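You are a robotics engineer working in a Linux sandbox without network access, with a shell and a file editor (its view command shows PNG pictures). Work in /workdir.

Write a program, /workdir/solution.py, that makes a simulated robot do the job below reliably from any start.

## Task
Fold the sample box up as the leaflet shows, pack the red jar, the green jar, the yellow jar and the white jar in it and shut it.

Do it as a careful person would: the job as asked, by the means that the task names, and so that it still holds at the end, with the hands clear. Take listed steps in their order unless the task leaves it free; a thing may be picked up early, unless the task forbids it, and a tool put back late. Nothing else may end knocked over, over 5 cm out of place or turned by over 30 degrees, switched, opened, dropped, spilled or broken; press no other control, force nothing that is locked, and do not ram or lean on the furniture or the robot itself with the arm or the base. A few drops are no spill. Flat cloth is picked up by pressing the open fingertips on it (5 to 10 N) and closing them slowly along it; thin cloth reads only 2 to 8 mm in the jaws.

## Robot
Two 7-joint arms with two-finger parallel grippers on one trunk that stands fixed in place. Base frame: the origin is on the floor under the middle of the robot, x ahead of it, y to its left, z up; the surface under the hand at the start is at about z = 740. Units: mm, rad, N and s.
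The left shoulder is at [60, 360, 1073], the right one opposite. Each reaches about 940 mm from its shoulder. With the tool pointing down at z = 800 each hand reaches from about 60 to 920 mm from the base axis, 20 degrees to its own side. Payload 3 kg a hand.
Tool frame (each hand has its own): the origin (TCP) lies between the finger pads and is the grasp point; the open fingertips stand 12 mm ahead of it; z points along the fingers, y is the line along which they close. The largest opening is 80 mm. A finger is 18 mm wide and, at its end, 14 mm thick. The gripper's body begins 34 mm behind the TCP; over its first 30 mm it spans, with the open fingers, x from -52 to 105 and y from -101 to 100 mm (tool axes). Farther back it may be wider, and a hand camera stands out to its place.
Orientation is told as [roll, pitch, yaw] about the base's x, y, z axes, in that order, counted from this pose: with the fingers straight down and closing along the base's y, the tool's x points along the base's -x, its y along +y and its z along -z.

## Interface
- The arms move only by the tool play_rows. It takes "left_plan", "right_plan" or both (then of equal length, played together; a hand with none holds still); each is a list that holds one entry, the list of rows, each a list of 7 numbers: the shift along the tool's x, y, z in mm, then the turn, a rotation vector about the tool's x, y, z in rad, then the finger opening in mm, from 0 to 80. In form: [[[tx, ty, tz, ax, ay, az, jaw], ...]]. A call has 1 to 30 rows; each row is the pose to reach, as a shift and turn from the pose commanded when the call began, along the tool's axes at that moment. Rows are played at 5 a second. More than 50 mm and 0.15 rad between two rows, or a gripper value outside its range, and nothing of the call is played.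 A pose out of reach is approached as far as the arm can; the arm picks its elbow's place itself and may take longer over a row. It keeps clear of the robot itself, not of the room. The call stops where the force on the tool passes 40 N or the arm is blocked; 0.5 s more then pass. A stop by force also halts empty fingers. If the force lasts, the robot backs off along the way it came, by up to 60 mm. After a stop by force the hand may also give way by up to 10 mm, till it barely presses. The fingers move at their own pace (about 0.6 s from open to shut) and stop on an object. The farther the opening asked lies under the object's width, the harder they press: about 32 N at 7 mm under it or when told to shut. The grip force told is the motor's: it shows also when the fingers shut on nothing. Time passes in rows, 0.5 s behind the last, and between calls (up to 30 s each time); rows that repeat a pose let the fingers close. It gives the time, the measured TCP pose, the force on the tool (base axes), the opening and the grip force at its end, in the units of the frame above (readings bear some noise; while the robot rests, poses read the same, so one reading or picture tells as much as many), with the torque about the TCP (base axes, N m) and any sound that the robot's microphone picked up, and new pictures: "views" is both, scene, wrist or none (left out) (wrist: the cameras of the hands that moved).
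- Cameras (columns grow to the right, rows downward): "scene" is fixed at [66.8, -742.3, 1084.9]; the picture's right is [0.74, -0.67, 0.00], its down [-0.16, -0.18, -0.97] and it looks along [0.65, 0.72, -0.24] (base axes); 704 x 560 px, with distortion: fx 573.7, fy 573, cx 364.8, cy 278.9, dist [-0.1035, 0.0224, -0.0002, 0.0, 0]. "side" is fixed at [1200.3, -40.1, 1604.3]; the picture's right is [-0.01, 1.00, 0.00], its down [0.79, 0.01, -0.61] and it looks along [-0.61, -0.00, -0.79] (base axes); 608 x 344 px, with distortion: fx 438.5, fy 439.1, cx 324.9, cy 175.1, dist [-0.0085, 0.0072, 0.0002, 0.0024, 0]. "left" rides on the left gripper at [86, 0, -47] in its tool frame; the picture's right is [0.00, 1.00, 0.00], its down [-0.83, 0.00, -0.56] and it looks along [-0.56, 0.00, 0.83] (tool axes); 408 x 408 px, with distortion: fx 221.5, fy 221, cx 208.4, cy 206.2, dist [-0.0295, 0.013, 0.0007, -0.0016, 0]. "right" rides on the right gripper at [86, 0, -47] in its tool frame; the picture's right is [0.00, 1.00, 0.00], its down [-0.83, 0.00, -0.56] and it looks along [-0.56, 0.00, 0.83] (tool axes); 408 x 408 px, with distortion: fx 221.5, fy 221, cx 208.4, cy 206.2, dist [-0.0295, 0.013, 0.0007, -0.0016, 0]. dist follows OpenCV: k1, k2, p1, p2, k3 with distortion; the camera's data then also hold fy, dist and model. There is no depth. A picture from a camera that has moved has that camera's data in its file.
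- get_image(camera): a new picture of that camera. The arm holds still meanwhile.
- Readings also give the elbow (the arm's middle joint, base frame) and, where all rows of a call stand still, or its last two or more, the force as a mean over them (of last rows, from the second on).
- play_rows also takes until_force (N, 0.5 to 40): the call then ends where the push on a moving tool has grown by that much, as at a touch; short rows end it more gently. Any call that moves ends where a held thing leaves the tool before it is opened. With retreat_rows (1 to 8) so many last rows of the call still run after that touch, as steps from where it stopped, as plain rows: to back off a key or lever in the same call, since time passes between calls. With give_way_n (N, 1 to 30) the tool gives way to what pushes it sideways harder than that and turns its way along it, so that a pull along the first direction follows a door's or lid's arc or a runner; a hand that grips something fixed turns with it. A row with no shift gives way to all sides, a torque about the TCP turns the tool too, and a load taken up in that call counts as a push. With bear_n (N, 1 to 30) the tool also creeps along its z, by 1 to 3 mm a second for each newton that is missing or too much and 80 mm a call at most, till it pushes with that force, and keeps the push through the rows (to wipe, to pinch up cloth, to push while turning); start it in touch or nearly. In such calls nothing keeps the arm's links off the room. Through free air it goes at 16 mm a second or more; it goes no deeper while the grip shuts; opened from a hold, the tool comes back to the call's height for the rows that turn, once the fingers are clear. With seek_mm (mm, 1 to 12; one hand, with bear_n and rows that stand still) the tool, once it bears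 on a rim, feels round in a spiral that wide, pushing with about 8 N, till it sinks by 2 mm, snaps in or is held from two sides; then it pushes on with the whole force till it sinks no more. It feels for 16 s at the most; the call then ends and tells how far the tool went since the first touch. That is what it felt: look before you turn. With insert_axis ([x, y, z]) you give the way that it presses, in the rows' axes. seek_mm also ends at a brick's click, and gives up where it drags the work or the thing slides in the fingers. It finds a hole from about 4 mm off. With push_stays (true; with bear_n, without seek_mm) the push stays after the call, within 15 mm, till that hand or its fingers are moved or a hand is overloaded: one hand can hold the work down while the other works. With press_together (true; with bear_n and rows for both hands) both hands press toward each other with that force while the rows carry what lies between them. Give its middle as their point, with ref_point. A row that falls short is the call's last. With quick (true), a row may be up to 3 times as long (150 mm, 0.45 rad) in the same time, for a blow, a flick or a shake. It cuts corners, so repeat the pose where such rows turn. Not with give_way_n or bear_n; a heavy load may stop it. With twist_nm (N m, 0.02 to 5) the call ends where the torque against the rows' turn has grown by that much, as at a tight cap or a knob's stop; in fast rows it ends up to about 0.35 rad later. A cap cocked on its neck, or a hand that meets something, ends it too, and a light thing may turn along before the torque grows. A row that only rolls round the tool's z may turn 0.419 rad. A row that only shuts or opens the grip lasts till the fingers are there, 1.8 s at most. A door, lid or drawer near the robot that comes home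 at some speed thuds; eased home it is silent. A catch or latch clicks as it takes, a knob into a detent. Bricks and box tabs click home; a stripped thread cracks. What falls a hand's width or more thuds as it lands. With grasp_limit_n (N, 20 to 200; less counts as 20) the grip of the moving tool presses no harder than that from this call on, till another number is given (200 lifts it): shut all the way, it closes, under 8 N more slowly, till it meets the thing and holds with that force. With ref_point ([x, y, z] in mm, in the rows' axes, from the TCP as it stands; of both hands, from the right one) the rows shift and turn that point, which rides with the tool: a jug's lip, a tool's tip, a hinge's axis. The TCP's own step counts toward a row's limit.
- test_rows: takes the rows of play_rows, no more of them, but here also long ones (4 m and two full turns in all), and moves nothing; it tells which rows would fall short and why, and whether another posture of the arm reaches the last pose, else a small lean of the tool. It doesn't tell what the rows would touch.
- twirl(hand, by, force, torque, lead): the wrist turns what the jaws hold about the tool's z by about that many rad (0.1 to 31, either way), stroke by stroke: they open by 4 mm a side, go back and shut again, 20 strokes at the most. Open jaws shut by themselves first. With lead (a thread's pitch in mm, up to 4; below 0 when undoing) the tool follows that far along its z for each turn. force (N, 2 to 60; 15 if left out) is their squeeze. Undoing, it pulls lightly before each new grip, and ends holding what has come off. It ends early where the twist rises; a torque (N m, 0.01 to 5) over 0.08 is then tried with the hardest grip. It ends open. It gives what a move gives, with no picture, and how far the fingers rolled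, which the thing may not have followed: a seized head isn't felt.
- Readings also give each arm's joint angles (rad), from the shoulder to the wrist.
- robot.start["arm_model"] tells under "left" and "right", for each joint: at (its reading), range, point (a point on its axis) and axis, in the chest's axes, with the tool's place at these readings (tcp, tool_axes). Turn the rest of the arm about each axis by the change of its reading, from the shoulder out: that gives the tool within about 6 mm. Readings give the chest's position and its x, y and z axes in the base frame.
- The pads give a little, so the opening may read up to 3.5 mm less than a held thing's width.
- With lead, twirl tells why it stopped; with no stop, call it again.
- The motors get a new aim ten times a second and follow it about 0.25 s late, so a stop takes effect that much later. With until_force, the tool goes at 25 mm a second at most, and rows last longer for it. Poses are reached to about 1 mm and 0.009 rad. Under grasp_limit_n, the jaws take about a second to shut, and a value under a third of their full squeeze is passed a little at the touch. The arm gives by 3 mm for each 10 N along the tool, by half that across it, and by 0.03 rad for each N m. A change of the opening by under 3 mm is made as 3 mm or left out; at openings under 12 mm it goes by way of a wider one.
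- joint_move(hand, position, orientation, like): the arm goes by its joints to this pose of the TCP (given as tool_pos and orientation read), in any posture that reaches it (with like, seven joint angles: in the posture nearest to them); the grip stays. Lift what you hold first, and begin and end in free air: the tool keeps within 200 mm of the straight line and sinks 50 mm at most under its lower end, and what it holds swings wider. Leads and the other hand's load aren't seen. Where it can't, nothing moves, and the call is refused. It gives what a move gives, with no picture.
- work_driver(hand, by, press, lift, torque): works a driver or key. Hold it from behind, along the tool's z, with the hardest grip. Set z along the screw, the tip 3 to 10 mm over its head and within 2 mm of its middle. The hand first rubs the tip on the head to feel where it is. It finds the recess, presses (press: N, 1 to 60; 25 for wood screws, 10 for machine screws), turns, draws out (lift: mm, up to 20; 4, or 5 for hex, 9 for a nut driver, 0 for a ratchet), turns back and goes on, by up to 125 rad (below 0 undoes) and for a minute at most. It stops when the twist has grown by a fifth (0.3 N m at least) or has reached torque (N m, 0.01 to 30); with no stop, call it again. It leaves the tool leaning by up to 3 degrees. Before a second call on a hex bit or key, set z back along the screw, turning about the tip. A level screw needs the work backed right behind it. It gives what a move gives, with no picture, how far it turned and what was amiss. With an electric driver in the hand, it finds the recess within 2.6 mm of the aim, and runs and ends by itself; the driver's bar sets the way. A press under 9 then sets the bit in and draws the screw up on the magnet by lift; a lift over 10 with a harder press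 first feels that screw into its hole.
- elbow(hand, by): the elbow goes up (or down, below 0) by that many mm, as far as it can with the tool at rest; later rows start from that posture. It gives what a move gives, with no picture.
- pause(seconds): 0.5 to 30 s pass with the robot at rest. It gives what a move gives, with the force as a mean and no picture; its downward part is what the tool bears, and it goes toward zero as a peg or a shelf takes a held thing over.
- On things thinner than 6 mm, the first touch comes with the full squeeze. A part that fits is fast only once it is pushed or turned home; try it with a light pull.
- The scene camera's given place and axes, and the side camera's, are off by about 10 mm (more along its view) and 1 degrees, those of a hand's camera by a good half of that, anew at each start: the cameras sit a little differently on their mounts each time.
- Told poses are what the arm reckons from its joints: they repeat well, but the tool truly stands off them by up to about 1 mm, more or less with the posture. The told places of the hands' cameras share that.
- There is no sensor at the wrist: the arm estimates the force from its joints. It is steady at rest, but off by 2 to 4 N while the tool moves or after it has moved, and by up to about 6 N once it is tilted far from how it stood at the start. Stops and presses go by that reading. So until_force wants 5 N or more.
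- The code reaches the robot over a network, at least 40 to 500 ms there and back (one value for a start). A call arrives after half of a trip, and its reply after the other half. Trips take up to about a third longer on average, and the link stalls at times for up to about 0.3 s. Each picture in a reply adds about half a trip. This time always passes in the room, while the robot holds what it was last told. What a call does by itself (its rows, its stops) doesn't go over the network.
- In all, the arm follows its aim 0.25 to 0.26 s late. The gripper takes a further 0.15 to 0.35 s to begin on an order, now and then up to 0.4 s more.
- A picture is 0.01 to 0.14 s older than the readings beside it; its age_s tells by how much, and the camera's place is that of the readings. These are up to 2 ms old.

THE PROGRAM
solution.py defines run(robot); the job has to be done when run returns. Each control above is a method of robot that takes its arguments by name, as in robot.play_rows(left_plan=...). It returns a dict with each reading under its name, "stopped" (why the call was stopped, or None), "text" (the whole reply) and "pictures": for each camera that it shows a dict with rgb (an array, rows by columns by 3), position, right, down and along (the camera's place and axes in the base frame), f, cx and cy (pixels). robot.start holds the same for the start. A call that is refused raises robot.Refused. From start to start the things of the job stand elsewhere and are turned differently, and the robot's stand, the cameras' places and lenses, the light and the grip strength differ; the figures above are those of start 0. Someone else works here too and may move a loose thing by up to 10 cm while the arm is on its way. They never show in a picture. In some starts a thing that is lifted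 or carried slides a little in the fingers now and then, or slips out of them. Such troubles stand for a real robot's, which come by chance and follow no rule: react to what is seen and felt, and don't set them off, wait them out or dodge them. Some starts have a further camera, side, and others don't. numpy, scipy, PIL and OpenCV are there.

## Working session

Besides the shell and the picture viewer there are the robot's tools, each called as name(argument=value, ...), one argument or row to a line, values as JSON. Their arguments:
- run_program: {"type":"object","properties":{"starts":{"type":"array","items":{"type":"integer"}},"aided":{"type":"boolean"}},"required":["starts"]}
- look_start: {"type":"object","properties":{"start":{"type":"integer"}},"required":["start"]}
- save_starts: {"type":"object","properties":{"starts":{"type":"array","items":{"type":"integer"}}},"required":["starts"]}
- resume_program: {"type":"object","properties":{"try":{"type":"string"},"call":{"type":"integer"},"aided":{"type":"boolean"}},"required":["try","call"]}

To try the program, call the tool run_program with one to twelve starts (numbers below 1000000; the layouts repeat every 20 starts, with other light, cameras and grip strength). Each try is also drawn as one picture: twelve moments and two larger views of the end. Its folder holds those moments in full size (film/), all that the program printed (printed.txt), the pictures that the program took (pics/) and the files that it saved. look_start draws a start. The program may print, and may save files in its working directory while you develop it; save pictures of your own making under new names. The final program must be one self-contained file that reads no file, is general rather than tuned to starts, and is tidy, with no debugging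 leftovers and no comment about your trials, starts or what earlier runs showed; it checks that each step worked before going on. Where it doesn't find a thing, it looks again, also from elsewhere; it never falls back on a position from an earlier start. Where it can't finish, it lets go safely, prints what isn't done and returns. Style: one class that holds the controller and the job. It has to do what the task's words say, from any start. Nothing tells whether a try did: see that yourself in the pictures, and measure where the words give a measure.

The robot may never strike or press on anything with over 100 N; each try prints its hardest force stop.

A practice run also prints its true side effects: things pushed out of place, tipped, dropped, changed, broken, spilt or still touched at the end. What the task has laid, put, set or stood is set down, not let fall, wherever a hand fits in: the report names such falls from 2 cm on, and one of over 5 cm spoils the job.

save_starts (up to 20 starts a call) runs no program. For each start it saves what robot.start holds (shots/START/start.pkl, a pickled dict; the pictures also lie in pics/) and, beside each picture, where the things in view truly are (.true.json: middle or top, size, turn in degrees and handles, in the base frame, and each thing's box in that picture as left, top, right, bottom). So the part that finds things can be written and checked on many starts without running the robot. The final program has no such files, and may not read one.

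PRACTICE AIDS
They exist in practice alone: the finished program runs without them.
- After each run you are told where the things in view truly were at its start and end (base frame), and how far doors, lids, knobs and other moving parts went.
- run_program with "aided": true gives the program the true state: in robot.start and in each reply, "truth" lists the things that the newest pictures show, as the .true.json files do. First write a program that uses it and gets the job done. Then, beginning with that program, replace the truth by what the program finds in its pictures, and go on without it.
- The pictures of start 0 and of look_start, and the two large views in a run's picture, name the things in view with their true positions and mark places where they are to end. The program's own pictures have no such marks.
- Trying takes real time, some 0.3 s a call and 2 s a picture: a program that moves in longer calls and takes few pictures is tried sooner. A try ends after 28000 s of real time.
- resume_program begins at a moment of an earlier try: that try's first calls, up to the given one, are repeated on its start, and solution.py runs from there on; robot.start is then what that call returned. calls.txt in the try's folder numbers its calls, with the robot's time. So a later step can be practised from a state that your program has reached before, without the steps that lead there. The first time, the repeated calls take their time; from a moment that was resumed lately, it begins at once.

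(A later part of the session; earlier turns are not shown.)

resume_program(
  try="087_start46",
  call=276,
  aided=true,
)

```text
start 46: the program ran to its end; ended at 579 s after 21 calls; force stops 0; side effects: none; picture: runs/100_start46/film.png
truly, at the start (base frame, mm): sample box middle [577.0, -138.0, 741.0], turned -151.0 degrees; red jar middle [685.0, 312.0, 755.0], turned 26.0 degrees; sample box inside top [577.0, -140.0, 743.0], turned -151.0 degrees; green jar middle [659.0, 214.0, 755.0], turned -39.0 degrees; yellow jar middle [526.0, 193.0, 755.0], turned -99.0 degrees; white jar middle [666.0, 142.0, 755.0], turned 10.0 degrees; sample box right side middle [478.0, -194.0, 741.0], turned to -0.0 degrees (shut 90.0, open 0.0); sample box right back ear middle [528.0, -283.0, 741.0], turned to 0.0 degrees (shut 90.0, open 0.0); sample box right front ear middle [428.0, -105.0, 741.0], turned to -0.0 degrees (shut 90.0, open 0.0); sample box back wall middle [627.0, -228.0, 741.0], turned to -0.0 degrees (shut 90.0, open 0.0); sample box front wall middle [526.0, -48.0, 741.0], turned to -0.0 degrees (shut 90.0, open 0.0); sample box wall top middle [511.0, -22.0, 741.0], turned to -0.0 degrees (shut 90.0, open 0.0); sample box right lid wing middle [588.0, -367.0, 741.0], turned to 0.0 degrees (shut 90.0, open 0.0); sample box inner wall middle [497.0, 3.0, 741.0], turned to -0.0 degrees (shut 90.0, open 0.0); sample box left side middle [675.0, -83.0, 741.0], turned to -0.0 degrees (shut 90.0, open 0.0); sample box lid middle [675.0, -314.0, 741.0], turned to 0.0 degrees (shut 90.0, open 0.0)
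truly, at the end (base frame, mm): sample box middle [519.0, -89.0, 741.0], turned -179.0 degrees; red jar middle [685.0, 312.0, 755.0], turned 26.0 degrees; sample box inside top [519.0, -91.0, 743.0], turned -179.0 degrees; green jar middle [659.0, 214.0, 755.0], turned -39.0 degrees; yellow jar middle [526.0, 193.0, 755.0], turned -99.0 degrees; white jar middle [666.0, 142.0, 755.0], turned 10.0 degrees; sample box lid flap middle [525.0, -364.0, 828.0], turned to 23.8 degrees (shut 90.0, open 0.0); sample box wall top middle [518.0, -16.0, 794.0], turned to 92.8 degrees (shut 90.0, open 0.0); sample box lid middle [523.0, -282.0, 787.0], turned to -0.6 degrees (shut 90.0, open 0.0); sample box front wall middle [518.0, -12.0, 768.0], turned to 89.5 degrees (shut 90.0, open 0.0); sample box inner wall middle [518.0, -19.0, 768.0], turned to 86.5 degrees (shut 90.0, open 0.0); sample box right lid wing middle [421.0, -287.0, 788.0], turned to 0.2 degrees (shut 90.0, open 0.0); sample box left lid wing middle [626.0, -283.0, 788.0], turned to 0.3 degrees (shut 90.0, open 0.0); sample box left side middle [606.0, -87.0, 768.0], turned to 89.8 degrees (shut 90.0, open 0.0); sample box right side middle [433.0, -91.0, 768.0], turned to 89.8 degrees (shut 90.0, open 0.0); sample box back wall middle [521.0, -190.0, 751.0], turned to 21.8 degrees (shut 90.0, open 0.0)
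truly, parts that move: sample box right side turns from 90 (shut) to 0 (open) degrees: -0 at the start, -0 to 89.8 on the way, 89.8 at the end; sample box right back ear turns from 90 (shut) to 0 (open) degrees: 0 at the start, 0 to 88.4 on the way, 87.5 at the end; sample box right front ear turns from 90 (shut) to 0 (open) degrees: -0 at the start, -0 to 90.6 on the way, 89.6 at the end; sample box back wall turns from 90 (shut) to 0 (open) degrees: -0 at the start, -0 to 69.7 on the way, 21.8 at the end; sample box front wall turns from 90 (shut) to 0 (open) degrees: -0 at the start, -0 to 90.5 on the way, 89.5 at the end; sample box wall top turns from 90 (shut) to 0 (open) degrees: -0 at the start, -0 to 94.2 on the way, 92.8 at the end; sample box right lid wing turns from 90 (shut) to 0 (open) degrees: 0 at the start, 0 to 0.2 on the way, 0.2 at the end; sample box inner wall turns from 90 (shut) to 0 (open) degrees: -0 at the start, -0 to 92.6 on the way, 86.5 at the end
```

```bash
cd /workdir && cat runs/100_start46/log.txt | cut -c1-200; cat runs/100_start46/trace.txt | cut -c1-220; cat runs/099_start46/trace.txt | cut -c1-220
```

```text
[10 555s] scooped bw=None lid=9.3 lf=30.2 L(-1.1,-72.3,70.0)F(4,-5,25)w69.9 R(-34.8,285.1,107.7)F(-4,-1,-1)w2.4
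[21 579s] look q0.99 (519,-89,181) err(-0.3,-0.2)y0.4 bac=23/22 lid=-2/-1 fla=23/24
[21 579s] end
1 535.0 play_rows play<hold<raise_back_wall L(-0.4,-72.7,95.3)F(2,-5,0)w70q0.7 R(-0.2,240.8,151.8)F(-1,0,0)w80q-0.0  
2 None get_image photos<check_unmoved<hold<raise_back_wall<experiment   
3 536.4 play_rows play<hold<raise_back_wall L(-0.1,-72.4,73.6)F(2,-4,-1)w70q0.7 R(-0.1,240.8,151.8)F(-1,0,0)w80q-0.0  
4 538.5 play_rows play<hold<raise_back_wall L(-0.5,-72.3,71.4)F(1,-4,1)w70q0.7 R(-0.1,240.8,151.8)F(-1,0,0)w80q-0.0 stopped in row 7 (left hand): the force on the tool changed by as much as was asked; the c 
5 540.0 play_rows play<hold<raise_back_wall L(-0.5,-72.2,71.2)F(1,-4,3)w70q0.7 R(-0.1,240.8,151.8)F(-1,0,-0)w80q-0.0  
6 541.6 play_rows play<press<hold L(-0.4,-71.2,70.5)F(5,-5,25)w70q0.7 R(0.3,240.8,152.1)F(-1,0,-0)w80q-0.0  
7 545.1 play_rows play<scoop_flap<f L(-0.5,-71.1,70.3)F(5,-4,24)w70q0.7 R(-34.4,288.7,51.8)F(-2,0,-1)w80q-0.1  
8 551.8 play_rows play<scoop_flap<f L(-0.8,-71.4,70.0)F(5,-4,25)w70q0.7 R(-34.4,253.9,130.1)F(-3,2,-1)w80q-0.0  
9 555.2 play_rows play<scoop_flap<f L(-1.1,-72.3,70.0)F(4,-5,25)w70q0.7 R(-34.8,285.1,107.7)F(-4,-1,-1)w2q-0.0  
10 None get_image tr<f<raise_back_wall<experiment   
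11 562.1 play_rows play<raise_back_wall<experiment L(-0.1,-72.1,45.0)F(-1,-4,1)w70q0.6 R(-34.9,30.4,244.8)F(-0,2,-1)w2q0.2  
12 563.2 play_rows play<raise_back_wall<experiment L(-0.0,-72.2,45.2)F(1,-3,1)w70q0.6 R(-35.3,9.5,240.1)F(1,-0,-1)w2q0.2  
13 568.0 play_rows play<raise_back_wall<experiment L(-0.0,-72.0,45.2)F(-0,-2,1)w70q0.6 R(-34.5,220.4,178.7)F(-0,-1,-1)w2q0.0  
14 570.3 play_rows play<grip<raise_back_wall L(-0.1,-72.2,45.0)F(0,-3,1)w70q0.6 R(-34.6,220.3,179.0)F(-1,0,-1)w50q0.0  
15 571.4 play_rows play<raise_back_wall<experiment L(-0.2,-72.1,44.9)F(-1,-3,1)w70q0.6 R(-34.5,220.7,229.1)F(-1,-0,-0)w50q0.0  
16 573.5 play_rows play<rise<perch<look L(0.4,-72.0,234.9)F(0,-3,-1)w70q0.9 R(-35.3,220.3,262.5)F(1,-1,-1)w50q0.0  
17 574.5 play_rows play<rise<perch<look L(0.1,-71.7,260.5)F(0,-4,-1)w70q0.9 R(-35.1,220.3,262.3)F(0,-0,-1)w50q0.0  
18 577.8 play_rows play<perch<look<look L(-1.1,-129.6,262.2)F(0,-3,-0)w80q0.7 R(-0.2,200.3,262.3)F(-0,1,-0)w80q-0.0  
19 578.8 elbow perch<look<look<experiment L(-0.6,-130.0,262.1)F(-1,-3,1)w80q0.7 R(-0.2,200.5,262.3)F(-0,1,-0)w80q-0.0  
20 None get_image photos<perch<look<look<experiment   
21 None get_image photos<perch<look<look<experiment   
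1 534.9 play_rows play<hold<raise_back_wall L(0.1,-72.0,95.0)F(1,-4,0)w70q0.7 R(0.0,247.9,151.9)F(-0,0,-0)w80q-0.0  
2 None get_image photos<check_unmoved<hold<raise_back_wall<experiment   
3 536.2 play_rows play<hold<raise_back_wall L(-0.2,-72.0,73.8)F(1,-3,-0)w70q0.7 R(-0.1,247.8,151.8)F(-1,-0,-1)w80q-0.0  
4 539.1 play_rows play<hold<raise_back_wall L(-0.4,-72.0,70.0)F(3,-4,1)w70q0.7 R(-0.1,247.8,151.8)F(-1,-0,-0)w80q-0.0 stopped in row 11 (left hand): the force on the tool changed by as much as was asked; the  
5 540.5 play_rows play<hold<raise_back_wall L(-0.4,-71.9,69.9)F(3,-3,3)w70q0.7 R(-0.1,247.8,151.8)F(-1,-0,-0)w80q-0.0  
6 542.2 play_rows play<press<hold L(-0.5,-71.7,69.6)F(7,-5,26)w70q0.7 R(0.3,247.8,152.1)F(-1,0,-0)w80q-0.0  
7 545.7 play_rows play<scoop_flap<f L(-0.6,-72.0,69.5)F(7,-5,27)w70q0.7 R(-34.6,288.4,52.6)F(-2,-0,-0)w80q-0.1  
8 552.3 play_rows play<scoop_flap<f L(-1.1,-72.8,69.5)F(7,-5,24)w70q0.7 R(-34.6,254.7,130.3)F(-3,3,-1)w80q-0.0  
9 560.1 play_rows play<scoop_flap<f L(-2.6,-72.7,69.3)F(4,-7,25)w70q0.7 R(-34.9,285.6,107.6)F(-4,1,-0)w4q-0.0  
10 None get_image tr<f<raise_back_wall<experiment   
11 567.3 play_rows play<raise_back_wall<experiment L(-2.5,-74.4,68.9)F(2,-8,26)w70q0.7 R(-35.4,29.9,245.3)F(-3,1,-1)w3q0.2  
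12 568.6 play_rows play<raise_back_wall<experiment L(-2.3,-74.8,68.8)F(2,-9,25)w70q0.7 R(-35.3,9.5,240.6)F(-3,1,0)w3q0.2  
13 573.4 play_rows play<raise_back_wall<experiment L(-2.3,-70.9,68.7)F(1,-0,24)w70q0.7 R(-34.6,220.9,180.2)F(-1,-1,0)w3q0.0  
14 575.7 play_rows play<grip<raise_back_wall L(-2.1,-72.2,68.5)F(1,-3,25)w70q0.7 R(-34.5,220.5,179.7)F(-1,1,-0)w50q0.0  
15 576.8 play_rows play<raise_back_wall<experiment L(-2.1,-71.9,68.5)F(-0,-3,24)w70q0.7 R(-34.0,220.4,230.0)F(-1,-0,-0)w50q0.0  
16 578.8 play_rows play<rise<perch<look L(0.5,-72.5,249.8)F(2,-5,-1)w70q0.9 R(-35.0,220.7,262.4)F(-1,-0,-1)w50q0.0  
17 582.1 play_rows play<perch<look<look L(-1.2,-129.4,262.1)F(1,-3,1)w80q0.7 R(-0.2,200.2,262.5)F(-1,1,-0)w80q-0.0  
18 583.1 elbow perch<look<look<experiment L(-1.1,-129.4,262.0)F(1,-4,1)w80q0.7 R(-0.2,200.2,262.5)F(-1,1,-0)w80q-0.0  
19 None get_image photos<perch<look<look<experiment   
20 None get_image photos<perch<look<look<experiment   
```

```bash
cd /workdir && dev/mk 0 99 && grep -h "look q" runs/096_start5*/log.txt runs/094_start4*/log.txt | grep -o "err([^)]*)" | tr -d 'err()' | awk -F, '{a=($2<0?-$2:$2); if(a>m)m=a; n++; if(a>1.5)k++} END{print n, m, k}'
```

```text
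353 41.9 87
```

run_program(
  starts=[53,56,57,58,59,60],
  aided=true,
)

```text
start 53: the program ran to its end; ended at 1336 s after 545 calls; force stops 0; side effects: none; picture: runs/101_start53/film.png
truly, at the start (base frame, mm): sample box middle [635.0, -113.0, 741.0], turned 151.0 degrees; red jar middle [763.0, 224.0, 755.0], turned 170.0 degrees; sample box inside top [634.0, -114.0, 743.0], turned 151.0 degrees; green jar middle [744.0, 118.0, 755.0], turned -105.0 degrees; yellow jar middle [580.0, 111.0, 755.0], turned 119.0 degrees; white jar middle [574.0, 303.0, 755.0], turned 40.0 degrees; sample box back wall middle [585.0, -203.0, 741.0], turned to -0.0 degrees (shut 90.0, open 0.0); sample box lid middle [537.0, -288.0, 741.0], turned to 0.0 degrees (shut 90.0, open 0.0); sample box left back ear middle [684.0, -258.0, 741.0], turned to 0.0 degrees (shut 90.0, open 0.0); sample box right back ear middle [486.0, -147.0, 741.0], turned to 0.0 degrees (shut 90.0, open 0.0); sample box left lid wing middle [624.0, -341.0, 741.0], turned to 0.0 degrees (shut 90.0, open 0.0); sample box right lid wing middle [446.0, -241.0, 741.0], turned to 0.0 degrees (shut 90.0, open 0.0); sample box right front ear middle [587.0, 32.0, 741.0], turned to -0.0 degrees (shut 90.0, open 0.0); sample box lid flap middle [491.0, -370.0, 741.0], turned to 0.0 degrees (shut 90.0, open 0.0); sample box left side middle [734.0, -168.0, 741.0], turned to -0.0 degrees (shut 90.0, open 0.0); sample box right side middle [537.0, -57.0, 741.0], turned to -0.0 degrees (shut 90.0, open 0.0)
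truly, at the end (base frame, mm): sample box middle [571.0, -72.0, 741.0], turned 179.0 degrees; red jar middle [602.0, -99.0, 758.0], turned 159.0 degrees; sample box inside top [571.0, -73.0, 743.0], turned 179.0 degrees; green jar middle [538.0, -97.0, 758.0], turned -115.0 degrees; yellow jar middle [603.0, -50.0, 758.0], turned 107.0 degrees; white jar middle [541.0, -49.0, 758.0], turned 30.0 degrees; sample box wall top middle [572.0, 2.0, 795.0], turned to 87.0 degrees (shut 90.0, open 0.0); sample box lid flap middle [572.0, -6.0, 777.0], turned to 88.9 degrees (shut 90.0, open 0.0); sample box front wall middle [572.0, 5.0, 768.0], turned to 89.5 degrees (shut 90.0, open 0.0); sample box inner wall middle [572.0, -2.0, 769.0], turned to 92.2 degrees (shut 90.0, open 0.0); sample box lid middle [571.0, -79.0, 797.0], turned to 90.5 degrees (shut 90.0, open 0.0); sample box right front ear middle [514.0, 3.0, 768.0], turned to 89.6 degrees (shut 90.0, open 0.0); sample box left front ear middle [629.0, 1.0, 768.0], turned to 89.6 degrees (shut 90.0, open 0.0); sample box back wall middle [570.0, -149.0, 768.0], turned to 87.5 degrees (shut 90.0, open 0.0); sample box right lid wing middle [490.0, -74.0, 777.0], turned to 93.4 degrees (shut 90.0, open 0.0); sample box left lid wing middle [652.0, -76.0, 777.0], turned to 92.8 degrees (shut 90.0, open 0.0)
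truly, parts that move: sample box back wall turns from 90 (shut) to 0 (open) degrees: -0 at the start, -0.4 to 90.5 on the way, 87.5 at the end; sample box lid turns from 90 (shut) to 0 (open) degrees: 0 at the start, -0.1 to 90.6 on the way, 90.5 at the end; sample box left back ear turns from 90 (shut) to 0 (open) degrees: 0 at the start, -1.5 to 146.6 on the way, 89.4 at the end; sample box right back ear turns from 90 (shut) to 0 (open) degrees: 0 at the start, -0.2 to 149.7 on the way, 89.4 at the end; sample box left lid wing turns from 90 (shut) to 0 (open) degrees: 0 at the start, 0 to 156.5 on the way, 92.8 at the end; sample box right lid wing turns from 90 (shut) to 0 (open) degrees: 0 at the start, 0 to 157.4 on the way, 93.4 at the end; sample box right front ear turns from 90 (shut) to 0 (open) degrees: -0 at the start, -0 to 147.8 on the way, 89.6 at the end; sample box lid flap turns from 90 (shut) to 0 (open) degrees: 0 at the start, -10.2 to 127.7 on the way, 88.9 at the end
The box is folded, packed and shut.

start 56: the program ran to its end; ended at 1026 s after 502 calls; force stops 0; side effects: none; picture: runs/101_start56/film.png
truly, at the start (base frame, mm): sample box middle [620.0, -8.0, 741.0], turned 179.0 degrees; red jar middle [430.0, 247.0, 755.0], turned -174.0 degrees; sample box inside top [620.0, -10.0, 743.0], turned 179.0 degrees; green jar middle [505.0, 216.0, 755.0], turned -179.0 degrees; yellow jar middle [624.0, 235.0, 755.0], turned -15.0 degrees; white jar middle [727.0, 222.0, 755.0], turned 96.0 degrees; sample box right back ear middle [506.0, -109.0, 741.0], turned to 0.0 degrees (shut 90.0, open 0.0); sample box back wall middle [619.0, -112.0, 741.0], turned to -0.0 degrees (shut 90.0, open 0.0);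 sample box right lid wing middle [515.0, -211.0, 741.0], turned to 0.0 degrees (shut 90.0, open 0.0); sample box right side middle [507.0, -7.0, 741.0], turned to -0.0 degrees (shut 90.0, open 0.0); sample box lid middle [617.0, -210.0, 741.0], turned to 0.0 degrees (shut 90.0, open 0.0); sample box inner wall middle [622.0, 154.0, 741.0], turned to -0.0 degrees (shut 90.0, open 0.0); sample box right front ear middle [509.0, 96.0, 741.0], turned to -0.0 degrees (shut 90.0, open 0.0); sample box wall top middle [622.0, 125.0, 741.0], turned to -0.0 degrees (shut 90.0, open 0.0); sample box front wall middle [622.0, 95.0, 741.0], turned to -0.0 degrees (shut 90.0, open 0.0); sample box left back ear middle [732.0, -112.0, 741.0], turned to 0.0 degrees (shut 90.0, open 0.0)
truly, at the end (base frame, mm): sample box middle [526.0, -56.0, 741.0], turned 179.0 degrees; red jar middle [558.0, -83.0, 758.0], turned 175.0 degrees; sample box inside top [526.0, -58.0, 743.0], turned 179.0 degrees; green jar middle [494.0, -82.0, 758.0], turned 169.0 degrees; yellow jar middle [559.0, -36.0, 758.0], turned -25.0 degrees; white jar middle [495.0, -34.0, 758.0], turned 85.0 degrees; sample box wall top middle [527.0, 17.0, 795.0], turned to 88.0 degrees (shut 90.0, open 0.0); sample box lid flap middle [527.0, 9.0, 775.0], turned to 88.7 degrees (shut 90.0, open 0.0); sample box front wall middle [527.0, 20.0, 768.0], turned to 89.5 degrees (shut 90.0, open 0.0); sample box inner wall middle [527.0, 13.0, 769.0], turned to 91.2 degrees (shut 90.0, open 0.0); sample box left front ear middle [585.0, 16.0, 768.0], turned to 89.6 degrees (shut 90.0, open 0.0); sample box lid middle [526.0, -63.0, 796.0], turned to 91.0 degrees (shut 90.0, open 0.0); sample box right front ear middle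 [470.0, 18.0, 768.0], turned to 89.6 degrees (shut 90.0, open 0.0); sample box back wall middle [524.0, -134.0, 768.0], turned to 88.1 degrees (shut 90.0, open 0.0); sample box left back ear middle [582.0, -131.0, 768.0], turned to 89.5 degrees (shut 90.0, open 0.0); sample box right back ear middle [467.0, -129.0, 768.0], turned to 89.5 degrees (shut 90.0, open 0.0)
truly, parts that move: sample box right back ear turns from 90 (shut) to 0 (open) degrees: 0 at the start, 0 to 148.7 on the way, 89.5 at the end; sample box back wall turns from 90 (shut) to 0 (open) degrees: -0 at the start, -0.3 to 90.5 on the way, 88.1 at the end; sample box right lid wing turns from 90 (shut) to 0 (open) degrees: 0 at the start, 0 to 157.3 on the way, 93.1 at the end; sample box right side turns from 90 (shut) to 0 (open) degrees: -0 at the start, -0 to 132.4 on the way, 89.1 at the end; sample box lid turns from 90 (shut) to 0 (open) degrees: 0 at the start, -0.2 to 91 on the way, 91 at the end; sample box inner wall turns from 90 (shut) to 0 (open) degrees: -0 at the start, -1.1 to 107 on the way, 91.2 at the end; sample box right front ear turns from 90 (shut) to 0 (open) degrees: -0 at the start, -0 to 147.3 on the way, 89.6 at the end; sample box wall top turns from 90 (shut) to 0 (open) degrees: -0 at the start, -0.4 to 94.9 on the way, 88 at the end
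The box is folded, packed and shut.

start 57: the program ran to its end; ended at 1369 s after 596 calls; force stops 0; side effects: none; picture: runs/101_start57/film.png
truly, at the start (base frame, mm): sample box middle [560.0, -90.0, 741.0], turned 154.0 degrees; red jar middle [567.0, 169.0, 755.0], turned 91.0 degrees; sample box inside top [559.0, -92.0, 743.0], turned 154.0 degrees; green jar middle [521.0, 234.0, 755.0], turned 144.0 degrees; yellow jar middle [723.0, 218.0, 755.0], turned 31.0 degrees; white jar middle [614.0, 331.0, 755.0], turned 17.0 degrees; sample box left side middle [662.0, -140.0, 741.0], turned to -0.0 degrees (shut 90.0, open 0.0); sample box left front ear middle [707.0, -48.0, 741.0], turned to -0.0 degrees (shut 90.0, open 0.0); sample box left back ear middle [616.0, -232.0, 741.0], turned to 0.0 degrees (shut 90.0, open 0.0); sample box front wall middle [605.0, 2.0, 741.0], turned to -0.0 degrees (shut 90.0, open 0.0); sample box wall top middle [618.0, 29.0, 741.0], turned to -0.0 degrees (shut 90.0, open 0.0); sample box back wall middle [515.0, -183.0, 741.0], turned to -0.0 degrees (shut 90.0, open 0.0); sample box inner wall middle [631.0, 56.0, 741.0], turned to -0.0 degrees (shut 90.0, open 0.0); sample box right front ear middle [504.0, 51.0, 741.0], turned to -0.0 degrees (shut 90.0, open 0.0); box leaflet middle [951.0, -11.0, 873.0], turned -91.0 degrees; sample box right side middle [458.0, -41.0, 741.0], turned to -0.0 degrees (shut 90.0, open 0.0)
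truly, at the end (base frame, mm): sample box middle [530.0, -101.0, 741.0], turned 179.0 degrees; red jar middle [562.0, -128.0, 758.0], turned 130.0 degrees; sample box inside top [530.0, -103.0, 743.0], turned 179.0 degrees; green jar middle [498.0, -127.0, 758.0], turned 133.0 degrees; yellow jar middle [563.0, -81.0, 758.0], turned -12.0 degrees; white jar middle [499.0, -79.0, 758.0], turned 6.0 degrees; sample box wall top middle [532.0, -28.0, 795.0], turned to 88.7 degrees (shut 90.0, open 0.0); sample box lid flap middle [532.0, -36.0, 773.0], turned to 88.0 degrees (shut 90.0, open 0.0); sample box front wall middle [532.0, -25.0, 768.0], turned to 89.5 degrees (shut 90.0, open 0.0); sample box inner wall middle [532.0, -32.0, 769.0], turned to 90.6 degrees (shut 90.0, open 0.0); sample box right front ear middle [474.0, -27.0, 768.0], turned to 89.6 degrees (shut 90.0, open 0.0); sample box left front ear middle [589.0, -29.0, 768.0], turned to 89.6 degrees (shut 90.0, open 0.0); sample box lid middle [530.0, -108.0, 795.0], turned to 91.8 degrees (shut 90.0, open 0.0); sample box back wall middle [529.0, -179.0, 768.0], turned to 88.0 degrees (shut 90.0, open 0.0); sample box right back ear middle [471.0, -174.0, 768.0], turned to 89.5 degrees (shut 90.0, open 0.0); sample box left back ear middle [586.0, -176.0, 768.0], turned to 89.5 degrees (shut 90.0, open 0.0)
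truly, parts that move: sample box left side turns from 90 (shut) to 0 (open) degrees: -0 at the start, -0 to 134.4 on the way, 89.1 at the end; sample box left front ear turns from 90 (shut) to 0 (open) degrees: -0 at the start, -0.2 to 146 on the way, 89.6 at the end; sample box left back ear turns from 90 (shut) to 0 (open) degrees: 0 at the start, -0.2 to 144.5 on the way, 89.5 at the end; sample box front wall turns from 90 (shut) to 0 (open) degrees: -0 at the start, -0 to 91 on the way, 89.5 at the end; sample box wall top turns from 90 (shut) to 0 (open) degrees: -0 at the start, -0.4 to 96.1 on the way, 88.7 at the end; sample box back wall turns from 90 (shut) to 0 (open) degrees: -0 at the start, -0.4 to 90.5 on the way, 88 at the end; sample box inner wall turns from 90 (shut) to 0 (open) degrees: -0 at the start, -0 to 106.9 on the way, 90.6 at the end; sample box right front ear turns from 90 (shut) to 0 (open) degrees: -0 at the start, -0 to 147.2 on the way, 89.6 at the end
fold the near wing in: a panel's edge was not felt
pack the red jar: the red jar slipped from the fingers
pack the yellow jar: the yellow jar slipped from the fingers
The box is folded, packed and shut.

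start 58: the program ran to its end; ended at 1106 s after 561 calls; force stops 0; side effects: none; picture: runs/101_start58/film.png
truly, at the start (base frame, mm): sample box middle [508.0, -195.0, 741.0], turned -166.0 degrees; red jar middle [603.0, 18.0, 755.0], turned 92.0 degrees; sample box inside top [508.0, -197.0, 743.0], turned -166.0 degrees; green jar middle [465.0, 111.0, 755.0], turned 153.0 degrees; yellow jar middle [397.0, 77.0, 755.0], turned -147.0 degrees; white jar middle [544.0, 174.0, 755.0], turned -174.0 degrees; sample box left back ear middle [642.0, -267.0, 741.0], turned to 0.0 degrees (shut 90.0, open 0.0); sample box left lid wing middle [657.0, -369.0, 741.0], turned to 0.0 degrees (shut 90.0, open 0.0); sample box back wall middle [533.0, -295.0, 741.0], turned to -0.0 degrees (shut 90.0, open 0.0); sample box lid middle [557.0, -390.0, 741.0], turned to 0.0 degrees (shut 90.0, open 0.0); sample box left side middle [618.0, -168.0, 741.0], turned to -0.0 degrees (shut 90.0, open 0.0); box leaflet middle [867.0, -216.0, 873.0], turned -105.0 degrees; sample box lid flap middle [579.0, -481.0, 741.0], turned to 0.0 degrees (shut 90.0, open 0.0); sample box right back ear middle [423.0, -322.0, 741.0], turned to 0.0 degrees (shut 90.0, open 0.0); sample box right lid wing middle [458.0, -418.0, 741.0], turned to 0.0 degrees (shut 90.0, open 0.0); sample box left front ear middle [593.0, -68.0, 741.0], turned to -0.0 degrees (shut 90.0, open 0.0)
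truly, at the end (base frame, mm): sample box middle [521.0, -113.0, 741.0], turned -179.0 degrees; red jar middle [554.0, -140.0, 758.0], turned 81.0 degrees; sample box inside top [521.0, -115.0, 743.0], turned -179.0 degrees; green jar middle [490.0, -140.0, 758.0], turned 163.0 degrees; yellow jar middle [551.0, -90.0, 758.0], turned -157.0 degrees; white jar middle [491.0, -91.0, 758.0], turned 177.0 degrees; sample box wall top middle [520.0, -40.0, 794.0], turned to 90.6 degrees (shut 90.0, open 0.0); sample box lid flap middle [520.0, -48.0, 773.0], turned to 87.7 degrees (shut 90.0, open 0.0); sample box front wall middle [520.0, -36.0, 768.0], turned to 89.5 degrees (shut 90.0, open 0.0); sample box inner wall middle [520.0, -44.0, 768.0], turned to 88.7 degrees (shut 90.0, open 0.0); sample box left front ear middle [577.0, -39.0, 768.0], turned to 89.6 degrees (shut 90.0, open 0.0); sample box right front ear middle [462.0, -41.0, 768.0], turned to 89.6 degrees (shut 90.0, open 0.0); sample box lid middle [521.0, -120.0, 795.0], turned to 92.0 degrees (shut 90.0, open 0.0); sample box back wall middle [522.0, -191.0, 768.0], turned to 87.6 degrees (shut 90.0, open 0.0); sample box right back ear middle [464.0, -188.0, 768.0], turned to 89.4 degrees (shut 90.0, open 0.0); sample box left back ear middle [579.0, -186.0, 768.0], turned to 89.4 degrees (shut 90.0, open 0.0)
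truly, parts that move: sample box left back ear turns from 90 (shut) to 0 (open) degrees: 0 at the start, -0.1 to 148.2 on the way, 89.4 at the end; sample box left lid wing turns from 90 (shut) to 0 (open) degrees: 0 at the start, 0 to 156.7 on the way, 92.2 at the end; sample box back wall turns from 90 (shut) to 0 (open) degrees: -0 at the start, -0.4 to 90.5 on the way, 87.6 at the end; sample box lid turns from 90 (shut) to 0 (open) degrees: 0 at the start, -0.2 to 92 on the way, 92 at the end; sample box left side turns from 90 (shut) to 0 (open) degrees: -0 at the start, -0 to 134.3 on the way, 89.2 at the end; sample box lid flap turns from 90 (shut) to 0 (open) degrees: 0 at the start, -11.8 to 126.3 on the way, 87.7 at the end; sample box right back ear turns from 90 (shut) to 0 (open) degrees: 0 at the start, -0.4 to 150.8 on the way, 89.4 at the end; sample box right lid wing turns from 90 (shut) to 0 (open) degrees: 0 at the start, 0 to 157.4 on the way, 92.7 at the end
The box is folded, packed and shut.

start 59: the program ran to its end; ended at 1147 s after 550 calls; force stops 4, the hardest at 40 N; side effects: none; picture: runs/101_start59/film.png
truly, at the start (base frame, mm): sample box middle [477.0, -69.0, 741.0], turned -172.0 degrees; red jar middle [452.0, 228.0, 755.0], turned -72.0 degrees; sample box inside top [478.0, -71.0, 743.0], turned -172.0 degrees; green jar middle [672.0, 105.0, 755.0], turned 103.0 degrees; yellow jar middle [520.0, 205.0, 755.0], turned -167.0 degrees; white jar middle [558.0, 311.0, 755.0], turned -156.0 degrees; sample box front wall middle [464.0, 34.0, 741.0], turned to -0.0 degrees (shut 90.0, open 0.0); sample box back wall middle [491.0, -171.0, 741.0], turned to -0.0 degrees (shut 90.0,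 open 0.0); sample box left side middle [590.0, -54.0, 741.0], turned to -0.0 degrees (shut 90.0, open 0.0); sample box right side middle [365.0, -84.0, 741.0], turned to -0.0 degrees (shut 90.0, open 0.0); sample box wall top middle [460.0, 63.0, 741.0], turned to -0.0 degrees (shut 90.0, open 0.0); sample box left front ear middle [576.0, 48.0, 741.0], turned to -0.0 degrees (shut 90.0, open 0.0); sample box left back ear middle [603.0, -156.0, 741.0], turned to 0.0 degrees (shut 90.0, open 0.0); sample box right front ear middle [352.0, 18.0, 741.0], turned to -0.0 degrees (shut 90.0, open 0.0); sample box right back ear middle [379.0, -185.0, 741.0], turned to 0.0 degrees (shut 90.0, open 0.0); sample box inner wall middle [456.0, 92.0, 741.0], turned to -0.0 degrees (shut 90.0, open 0.0)
truly, at the end (base frame, mm): sample box middle [524.0, -114.0, 741.0], turned -179.0 degrees; red jar middle [556.0, -141.0, 758.0], turned -92.0 degrees; sample box inside top [525.0, -115.0, 743.0], turned -179.0 degrees; green jar middle [492.0, -143.0, 758.0], turned 95.0 degrees; yellow jar middle [556.0, -93.0, 758.0], turned -176.0 degrees; white jar middle [491.0, -94.0, 758.0], turned -166.0 degrees; sample box wall top middle [523.0, -40.0, 795.0], turned to 90.1 degrees (shut 90.0, open 0.0); sample box lid flap middle [523.0, -48.0, 778.0], turned to 89.1 degrees (shut 90.0, open 0.0); sample box front wall middle [523.0, -37.0, 768.0], turned to 89.5 degrees (shut 90.0, open 0.0); sample box inner wall middle [523.0, -44.0, 768.0], turned to 89.1 degrees (shut 90.0, open 0.0); sample box lid middle [525.0, -121.0, 797.0], turned to 90.2 degrees (shut 90.0, open 0.0); sample box right front ear middle [466.0, -41.0, 768.0], turned to 89.6 degrees (shut 90.0, open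 0.0); sample box left front ear middle [581.0, -39.0, 768.0], turned to 89.6 degrees (shut 90.0, open 0.0); sample box back wall middle [526.0, -191.0, 768.0], turned to 87.5 degrees (shut 90.0, open 0.0); sample box right back ear middle [468.0, -188.0, 768.0], turned to 89.4 degrees (shut 90.0, open 0.0); sample box right lid wing middle [444.0, -118.0, 777.0], turned to 92.7 degrees (shut 90.0, open 0.0)
truly, parts that move: sample box front wall turns from 90 (shut) to 0 (open) degrees: -0 at the start, -1 to 91 on the way, 89.5 at the end; sample box back wall turns from 90 (shut) to 0 (open) degrees: -0 at the start, -0.9 to 90.5 on the way, 87.5 at the end; sample box left side turns from 90 (shut) to 0 (open) degrees: -0 at the start, -0 to 134.2 on the way, 89.2 at the end; sample box right side turns from 90 (shut) to 0 (open) degrees: -0 at the start, -0 to 131 on the way, 89.2 at the end; sample box wall top turns from 90 (shut) to 0 (open) degrees: -0 at the start, -0.4 to 95.9 on the way, 90.1 at the end; sample box left front ear turns from 90 (shut) to 0 (open) degrees: -0 at the start, -0 to 145.2 on the way, 89.6 at the end; sample box left back ear turns from 90 (shut) to 0 (open) degrees: 0 at the start, 0 to 146.3 on the way, 89.4 at the end; sample box right front ear turns from 90 (shut) to 0 (open) degrees: -0 at the start, -0 to 148.2 on the way, 89.6 at the end
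The box is folded, packed and shut.

start 60: the program ran to its end; ended at 1077 s after 515 calls; force stops 0; side effects: none; picture: runs/101_start60/film.png
truly, at the start (base frame, mm): sample box middle [608.0, -133.0, 741.0], turned -158.0 degrees; red jar middle [810.0, 186.0, 755.0], turned 52.0 degrees; sample box inside top [609.0, -135.0, 743.0], turned -158.0 degrees; green jar middle [599.0, 134.0, 755.0], turned -159.0 degrees; yellow jar middle [646.0, 255.0, 755.0], turned 173.0 degrees; white jar middle [767.0, 67.0, 755.0], turned -64.0 degrees; sample box right side middle [503.0, -175.0, 741.0], turned to -0.0 degrees (shut 90.0, open 0.0); sample box right front ear middle [465.0, -80.0, 741.0], turned to -0.0 degrees (shut 90.0, open 0.0); sample box right back ear middle [542.0, -270.0, 741.0], turned to 0.0 degrees (shut 90.0, open 0.0); sample box front wall middle [570.0, -37.0, 741.0], turned to -0.0 degrees (shut 90.0, open 0.0); sample box back wall middle [647.0, -229.0, 741.0], turned to -0.0 degrees (shut 90.0, open 0.0); sample box wall top middle [559.0, -10.0, 741.0], turned to -0.0 degrees (shut 90.0, open 0.0); sample box inner wall middle [548.0, 18.0, 741.0], turned to -0.0 degrees (shut 90.0, open 0.0); sample box left side middle [713.0, -91.0, 741.0], turned to -0.0 degrees (shut 90.0, open 0.0); sample box left front ear middle [675.0, 4.0, 741.0], turned to -0.0 degrees (shut 90.0, open 0.0); sample box right lid wing middle [590.0, -361.0, 741.0], turned to 0.0 degrees (shut 90.0, open 0.0)
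truly, at the end (base frame, mm): sample box middle [571.0, -71.0, 741.0], turned 180.0 degrees; red jar middle [605.0, -94.0, 758.0], turned 42.0 degrees; sample box inside top [571.0, -73.0, 743.0], turned 180.0 degrees; green jar middle [540.0, -94.0, 758.0], turned -169.0 degrees; yellow jar middle [605.0, -46.0, 758.0], turned 163.0 degrees; white jar middle [541.0, -45.0, 758.0], turned -75.0 degrees; sample box wall top middle [571.0, 2.0, 795.0], turned to 87.1 degrees (shut 90.0, open 0.0); sample box lid flap middle [571.0, -6.0, 772.0], turned to 87.1 degrees (shut 90.0, open 0.0); sample box front wall middle [571.0, 5.0, 768.0], turned to 89.5 degrees (shut 90.0, open 0.0); sample box inner wall middle [571.0, -2.0, 769.0], turned to 92.1 degrees (shut 90.0, open 0.0); sample box left front ear middle [629.0, 2.0, 768.0], turned to 89.6 degrees (shut 90.0, open 0.0); sample box right front ear middle [514.0, 2.0, 768.0], turned to 89.6 degrees (shut 90.0, open 0.0); sample box lid middle [571.0, -79.0, 794.0], turned to 92.7 degrees (shut 90.0, open 0.0); sample box back wall middle [570.0, -149.0, 768.0], turned to 87.6 degrees (shut 90.0, open 0.0); sample box left back ear middle [628.0, -145.0, 768.0], turned to 89.5 degrees (shut 90.0, open 0.0); sample box right back ear middle [513.0, -145.0, 768.0], turned to 89.5 degrees (shut 90.0, open 0.0)
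truly, parts that move: sample box right side turns from 90 (shut) to 0 (open) degrees: -0 at the start, -0 to 134.1 on the way, 89.1 at the end; sample box right front ear turns from 90 (shut) to 0 (open) degrees: -0 at the start, -0.1 to 145 on the way, 89.6 at the end; sample box right back ear turns from 90 (shut) to 0 (open) degrees: 0 at the start, 0 to 150.3 on the way, 89.5 at the end; sample box front wall turns from 90 (shut) to 0 (open) degrees: -0 at the start, -0.6 to 90.9 on the way, 89.5 at the end; sample box back wall turns from 90 (shut) to 0 (open) degrees: -0 at the start, -0.6 to 90.5 on the way, 87.6 at the end; sample box wall top turns from 90 (shut) to 0 (open) degrees: -0 at the start, -0.3 to 96.6 on the way, 87.1 at the end; sample box inner wall turns from 90 (shut) to 0 (open) degrees: -0 at the start, -0.1 to 105 on the way, 92.1 at the end; sample box left side turns from 90 (shut) to 0 (open) degrees: -0 at the start, -0 to 133.6 on the way, 89 at the end
The box is folded, packed and shut.
```

```bash
cd /workdir && grep -n -B3 -A3 "stop \|TROUBLE" runs/101_start59/log.txt | cut -c1-200; echo ======; grep -n -B4 -A4 "TROUBLE" runs/101_start57/log.txt | cut -c1-200; echo =====; grep -c . runs/101_start53/log.txt; grep "==.* [1-4]$" runs/101_start5[3678]/log.txt runs/101_start59/log.txt runs/101_start60/log.txt
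```

```text
4-[14 17s]   jars r(1,0) g(1,0) y(2,-1) w(0,0)
5-[14 17s] == lift the near side 
6-[14 17s]   slide (520,-160,180)
7:[21 27s]   stop play<slide<slide<make_room stopped in row 3 (left hand): the force on the tool passed its limit at 40 N (the readings are from 
8-[26 33s] look q0.90 (479,-73,188) err(-0.3,1.2)y-0.3
9-[26 33s]   slide (520,-160,180)
10:[33 42s]   stop play<slide<slide<make_room stopped in row 3 (left hand): the force on the tool passed its limit at 40 N (the readings are from 
11-[38 49s] look q0.88 (482,-76,188) err(0.5,1.3)y-0.4
12-[38 49s]   slide (520,-160,180)
13:[45 58s]   stop play<slide<slide<make_room stopped in row 3 (left hand): the force on the tool passed its limit at 40 N (the readings are from 
14-[50 64s] look q0.89 (486,-82,187) err(0.5,1.4)y0.2
15-[50 64s]   slide (520,-160,180)
16:[57 73s]   stop play<slide<slide<make_room stopped in row 2 (left hand): the force on the tool passed its limit at 40 N (the readings are from 
17-[62 78s] look q0.88 (486,-84,187) err(-0.0,1.1)y0.1
18-[62 78s]   slide (520,-160,180)
19-[73 97s] look q0.94 (521,-157,180) err(-0.3,1.2)y0.2
--
38-[233 432s] look q0.86 (528,-161,177) err(-0.1,1.1)y0.0 ffe=81/85
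39-[233 432s] == roll the front wall over the ears 
40-[248 463s]   edge (-186,32) (13,2) q0.96
41:[261 491s]   stop play<seat_tabs<close_wall stopped in row 4 (left hand): the held thing left the tool; the commanded pose is now the measured o
42-[268 504s]   heard click, click
43-[278 528s] look q0.88 (529,-159,177) err(0.1,-2.3)y0.1
44-[278 528s] == raise the back wall 
======
39-[294 646s] == fold the far wing in 
40-[328 730s] look q0.96 (530,-108,178) err(0.6,-11.4)y-0.7 tilt32 bac=30/32 lid=3/0 fw=94/94
41-[328 730s]   ROCKED 32
42-[328 730s] == fold the near wing in 
43:[340 758s]   TROUBLE a panel's edge was not felt
44-[347 769s] look q0.95 (529,-106,179) err(0.3,-11.4)y-0.4 tilt32 bac=31/32 lid=2/-0 nw=-1/0
45-[347 769s]   ROCKED 32
46-[347 769s] == fold the near wing in 1
47-[378 847s] look q0.95 (530,-106,179) err(0.6,-11.1)y-0.2 tilt32 bac=30/32 lid=2/0 nw=90/90
--
55-[412 929s] == pack the red jar 
56-[415 936s]   there red 135 True 0.92 (1.0,0.5) 
57-[420 948s]   set red (561,-130)
58-[421 948s]   stop play<set_down<set_down stopped in row 6 (left hand): the held thing left the tool; the commanded pose is now the measured o
59:[421 950s]   TROUBLE the red jar slipped from the fingers
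60-[428 960s] look q0.98 (529,-104,179) err(0.5,-0.3)y-0.3 bac=32/33 lid=2/1
61-[430 965s] == pack the red jar 1
62-[433 972s]   there red 136 True 0.91 (1.5,0.5) 
63-[435 975s]   there red 135 True 0.91 (0.5,0.0) 
--
73-[476 1075s] == pack the yellow jar 
74-[479 1082s]   there yellow 135 True 0.98 (1.5,1.0) 
75-[484 1094s]   set yellow (562,-83)
76-[485 1094s]   stop play<set_down<set_down stopped in row 6 (left hand): the held thing left the tool; the commanded pose is now the measured o
77:[485 1096s]   TROUBLE the yellow jar slipped from the fingers
78-[492 1107s] look q0.99 (530,-104,179) err(0.2,0.1)y-0.3 bac=32/33 lid=1/1
79-[494 1112s]   there red 202 True 0.93 (1.0,-1.5) 
80-[494 1112s]   there green 202 True 0.97 (1.5,0.0) 
81-[494 1112s] == pack the yellow jar 1
=====
83
runs/101_start57/log.txt:[347 769s] == fold the near wing in 1
runs/101_start57/log.txt:[430 965s] == pack the red jar 1
runs/101_start57/log.txt:[494 1112s] == pack the yellow jar 1
```

```bash
cd /workdir && dev/G 101 2>&1 | tail -12 | cut -c1-200; for s in 53 56 57 58 59 60; do grep -A2 "== raise the back" runs/101_start$s/log.txt | grep look | cut -c1-120; done
```

```text
101_start53 lift near side 41(6,5)@89 q0.4/0.4; roll front wall over ears 9(8,8)@254 q0.1/0.9; raise back wall 23(8,8)@306 q0.4/-0.2; fold far wing in 23(6,5)@351 q0.5/0.2; fold near wing in 25(5,5)@3
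101_start56 lift near side 47(6,5)@47 q0.4/0.4; roll front wall over ears 11(8,8)@226 q0.2/0.6; raise back wall 26(8,8)@261 q0.4/0.0; fold far wing in 22(6,5)@309 q0.6/0.3; fold near wing in 27(6,8)@3
101_start57 lift near side 36(6,5)@57 q0.4/0.4; roll front wall over ears 7(8,8)@234 q0.1/0.6; raise back wall 26(8,8)@270 q0.4/0.0; fold far wing in 23(6,5)@317 q0.5/0.3; fold near wing in 28(6,8)@32
101_start58 lift near side 40(7,5)@49 q0.4/0.3; lift far side 52(6,5)@95 q0.4/0.3; stand near side up 59(6,5)@148 q0.3/0.3; roll front wall over ears 6(8,8)@245 q0.1/0.7; raise back wall 25(8,8)@292 q
101_start59 lift near side 41(7,5)@81 q0.4/0.2; lift far side 49(6,5)@116 q0.4/0.1; stand near side up 59(6,5)@160 q0.2/0.2; roll front wall over ears 8(8,8)@257 q-0.0/0.3; raise back wall 27(8,8)@303
101_start60 lift near side 41(6,5)@58 q0.3/0.4; roll front wall over ears 4(8,8)@222 q0.1/0.9; raise back wall 27(8,8)@271 q0.4/-0.2; fold far wing in 24(6,5)@320 q0.5/0.2; fold near wing in 26(5,5)@3
[292 677s] look q0.95 (567,-76,180) err(-0.5,-0.3)y0.1
[267 513s] look q0.95 (522,-58,178) err(-0.5,0.2)y0.4 fla=19/19
[287 559s] look q0.98 (524,-58,178) err(-0.6,-0.6)y0.4 bac=34/34 lid=3/2 fla=17/20
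[275 595s] look q0.89 (528,-105,179) err(0.5,-0.3)y-0.3 fla=21/20
[294 646s] look q0.97 (529,-105,179) err(0.5,-0.8)y-0.1 bac=33/34 lid=4/2 fla=17/21
[278 516s] look q0.92 (520,-117,180) err(-0.6,-0.3)y-0.4
[288 547s] look q0.87 (521,-115,180) err(0.2,-1.6)y0.2
[257 508s] look q0.81 (568,-73,180) err(-1.8,-1.4)y-0.0
```

```bash
cd /workdir && sed -n 14,75p runs/101_start59/trace.txt | grep -v get_image | cut -c1-210; grep -l "slide<make_room stopped.*passed its limit" runs/0[6-9]*/log.txt runs/10*/log.txt | xargs grep -c "slide<make_room stopped.*passed its limit"
```

```text
15 20.4 play_rows play<slide<slide<make_room L(0.3,-157.5,76.1)F(0,0,-1)w0q0.5 R(0.7,151.3,75.7)F(1,2,1)w0q-0.1  
18 22.8 play_rows play<slide<slide<make_room L(0.2,-157.9,18.9)F(-1,-1,-1)w0q0.3 R(0.1,151.7,18.5)F(1,-0,1)w0q-0.0  
19 24.9 play_rows play<slide<slide<make_room L(-0.2,-157.7,16.1)F(1,-2,-1)w0q0.3 R(0.4,151.6,16.0)F(1,1,3)w0q-0.0  
20 26.6 play_rows play<slide<slide<make_room L(-0.2,-157.6,15.9)F(2,-6,7)w0q0.3 R(0.4,151.6,15.9)F(3,1,7)w0q-0.0  
21 27.8 play_rows play<slide<slide<make_room L(-1.7,-154.5,16.2)F(1,-2,1)w0q0.3 R(-0.5,154.5,15.9)F(1,-0,-0)w0q-0.0 stopped in row 3 (left hand): the force on the tool passed its limit at 40 N (the readings 
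22 29.7 play_rows play<rise<perch<look L(-0.6,-157.7,151.0)F(-1,-0,-2)w0q0.6 R(0.3,151.3,151.3)F(-0,1,-2)w0q-0.1  
23 31.7 play_rows play<perch<look<look L(-0.5,-129.8,151.7)F(1,-0,-2)w80q0.6 R(-0.3,244.4,152.1)F(1,1,1)w80q-0.2  
24 32.8 elbow perch<look<look<make_room<start_side L(-0.5,-129.8,151.7)F(1,-0,-2)w80q0.6 R(-0.3,244.4,152.1)F(1,1,1)w80q-0.2  
27 36.2 play_rows play<slide<slide<make_room L(-0.2,-156.9,75.6)F(-1,-1,-1)w0q0.5 R(0.1,152.0,75.5)F(1,1,-1)w0q-0.1  
30 38.6 play_rows play<slide<slide<make_room L(-0.2,-157.1,19.0)F(-1,-2,-1)w0q0.3 R(0.0,151.8,18.7)F(1,1,-1)w0q-0.0  
31 40.7 play_rows play<slide<slide<make_room L(-0.3,-157.6,16.0)F(-1,-2,-0)w0q0.3 R(0.4,152.1,15.8)F(0,2,1)w0q-0.0  
32 42.5 play_rows play<slide<slide<make_room L(-0.3,-157.5,15.8)F(0,-5,7)w0q0.3 R(0.4,152.1,15.6)F(3,2,9)w0q-0.0  
33 43.6 play_rows play<slide<slide<make_room L(-2.4,-154.2,17.2)F(-1,-0,-0)w0q0.3 R(-0.1,154.6,16.1)F(-0,1,-2)w0q-0.0 stopped in row 3 (left hand): the force on the tool passed its limit at 40 N (the readings 
34 46.3 play_rows play<rise<perch<look L(-0.8,-157.2,150.3)F(-0,-1,-0)w0q0.7 R(-1.6,150.7,151.6)F(2,-1,-2)w0q-0.1  
35 47.8 play_rows play<perch<look<look L(-0.1,-130.1,150.6)F(0,-1,-0)w80q0.7 R(0.7,245.3,151.7)F(0,-0,-1)w80q-0.2  
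36 48.8 elbow perch<look<look<make_room<start_side L(-0.1,-130.2,150.5)F(0,-1,-0)w80q0.7 R(0.5,245.2,151.8)F(0,-0,-0)w80q-0.2  
39 51.5 play_rows play<slide<slide<make_room L(-0.1,-157.6,74.5)F(0,1,-1)w0q0.6 R(0.7,151.9,75.7)F(0,-0,0)w0q-0.1  
42 53.9 play_rows play<slide<slide<make_room L(0.1,-157.3,17.3)F(0,-1,-1)w0q0.4 R(0.7,151.3,18.2)F(2,0,2)w0q-0.0  
43 56.0 play_rows play<slide<slide<make_room L(-0.1,-157.4,16.0)F(0,-2,2)w0q0.4 R(0.7,151.4,15.9)F(1,0,3)w0q-0.0  
44 57.8 play_rows play<slide<slide<make_room L(0.0,-157.4,15.8)F(2,-4,10)w0q0.4 R(0.7,151.4,15.7)F(3,1,9)w0q-0.0  
45 59.1 play_rows play<slide<slide<make_room L(-4.8,-150.5,16.0)F(1,0,-1)w10q0.4 R(-0.6,157.6,16.0)F(1,1,0)w0q-0.0 stopped in row 3 (left hand): the force on the tool passed its limit at 40 N (the readings 
46 61.0 play_rows play<rise<perch<look L(-0.1,-158.2,151.3)F(-1,-2,-1)w0q0.8 R(0.9,151.3,151.0)F(2,2,-1)w0q-0.1  
47 62.5 play_rows play<perch<look<look L(-0.2,-130.4,151.4)F(0,-1,-1)w80q0.7 R(-0.3,245.3,150.8)F(0,-0,-0)w80q-0.2  
48 63.5 elbow perch<look<look<make_room<start_side L(-0.2,-130.6,151.4)F(0,-1,-1)w80q0.7 R(-0.4,244.9,150.9)F(0,0,-0)w80q-0.2  
51 66.3 play_rows play<slide<slide<make_room L(0.5,-157.9,76.1)F(1,-0,-1)w0q0.6 R(-1.0,151.5,75.0)F(0,1,-1)w0q-0.1  
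54 68.7 play_rows play<slide<slide<make_room L(-0.0,-158.3,19.7)F(-1,-1,-1)w0q0.4 R(-0.7,151.3,18.4)F(2,2,-1)w0q-0.0  
55 70.8 play_rows play<slide<slide<make_room L(-0.0,-158.4,16.5)F(0,0,-1)w0q0.4 R(-1.1,151.4,15.8)F(2,1,1)w0q-0.0  
56 72.6 play_rows play<slide<slide<make_room L(-0.0,-158.3,15.8)F(1,-4,7)w0q0.4 R(-1.1,151.4,15.6)F(4,2,8)w0q-0.0  
57 73.6 play_rows play<slide<slide<make_room L(-0.8,-158.3,16.2)F(-0,-1,-1)w10q0.4 R(-0.7,152.1,15.7)F(2,3,-1)w0q-0.0 stopped in row 2 (left hand): the force on the tool passed its limit at 40 N (the readings 
58 75.5 play_rows play<rise<perch<look L(0.4,-158.6,150.9)F(0,-1,-2)w0q0.9 R(-0.9,151.6,151.9)F(0,0,-0)w0q-0.1  
59 77.0 play_rows play<perch<look<look L(0.8,-129.0,151.9)F(-0,-1,-1)w80q0.8 R(-0.2,244.5,152.2)F(1,-0,-0)w80q-0.2  
60 78.5 elbow perch<look<look<make_room<start_side L(0.4,-129.7,151.7)F(-1,-1,-0)w80q0.4 R(-0.3,244.5,152.3)F(0,-0,-1)w80q-0.2  
63 81.8 play_rows play<slide<slide<make_room L(0.3,-157.3,75.5)F(-1,-1,-1)w0q0.4 R(0.4,152.9,75.6)F(-0,0,1)w0q-0.0  
66 84.2 play_rows play<slide<slide<make_room L(0.3,-157.7,18.9)F(-1,-1,0)w0q0.3 R(0.2,152.2,18.5)F(1,1,0)w0q-0.0  
67 87.1 play_rows play<slide<slide<make_room L(0.1,-157.8,16.1)F(-0,-1,-1)w0q0.3 R(-0.1,151.9,15.9)F(1,3,3)w0q-0.0  
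68 88.8 play_rows play<slide<slide<make_room L(0.2,-157.6,15.9)F(1,-5,6)w0q0.3 R(-0.1,151.9,15.7)F(3,2,8)w0q-0.0  
69 93.8 play_rows play<slide<slide<make_room L(-48.4,-73.8,15.8)F(-1,-2,7)w0q0.3 R(-4.9,231.3,15.7)F(1,-6,10)w0q-0.0  
70 95.7 play_rows play<rise<perch<look L(1.0,-157.2,148.4)F(0,0,-1)w0q0.4 R(1.2,152.9,148.6)F(1,-1,-2)w0q-0.1  
71 97.2 play_rows play<perch<look<look L(-0.0,-129.6,152.7)F(0,0,-2)w80q0.4 R(-0.4,244.9,151.8)F(1,0,0)w80q-0.2  
74 100.6 play_rows play<hold<hold_end L(-4.3,-125.7,152.7)F(1,-0,-2)w80q0.4 R(-0.7,57.7,43.1)F(1,-0,1)w80q0.1  
runs/061_start42/log.txt:1
runs/061_start44/log.txt:2
runs/074_start52/log.txt:1
runs/075_start59/log.txt:3
runs/087_start42/log.txt:3
runs/087_start44/log.txt:1
runs/096_start52/log.txt:2
runs/101_start59/log.txt:4
```

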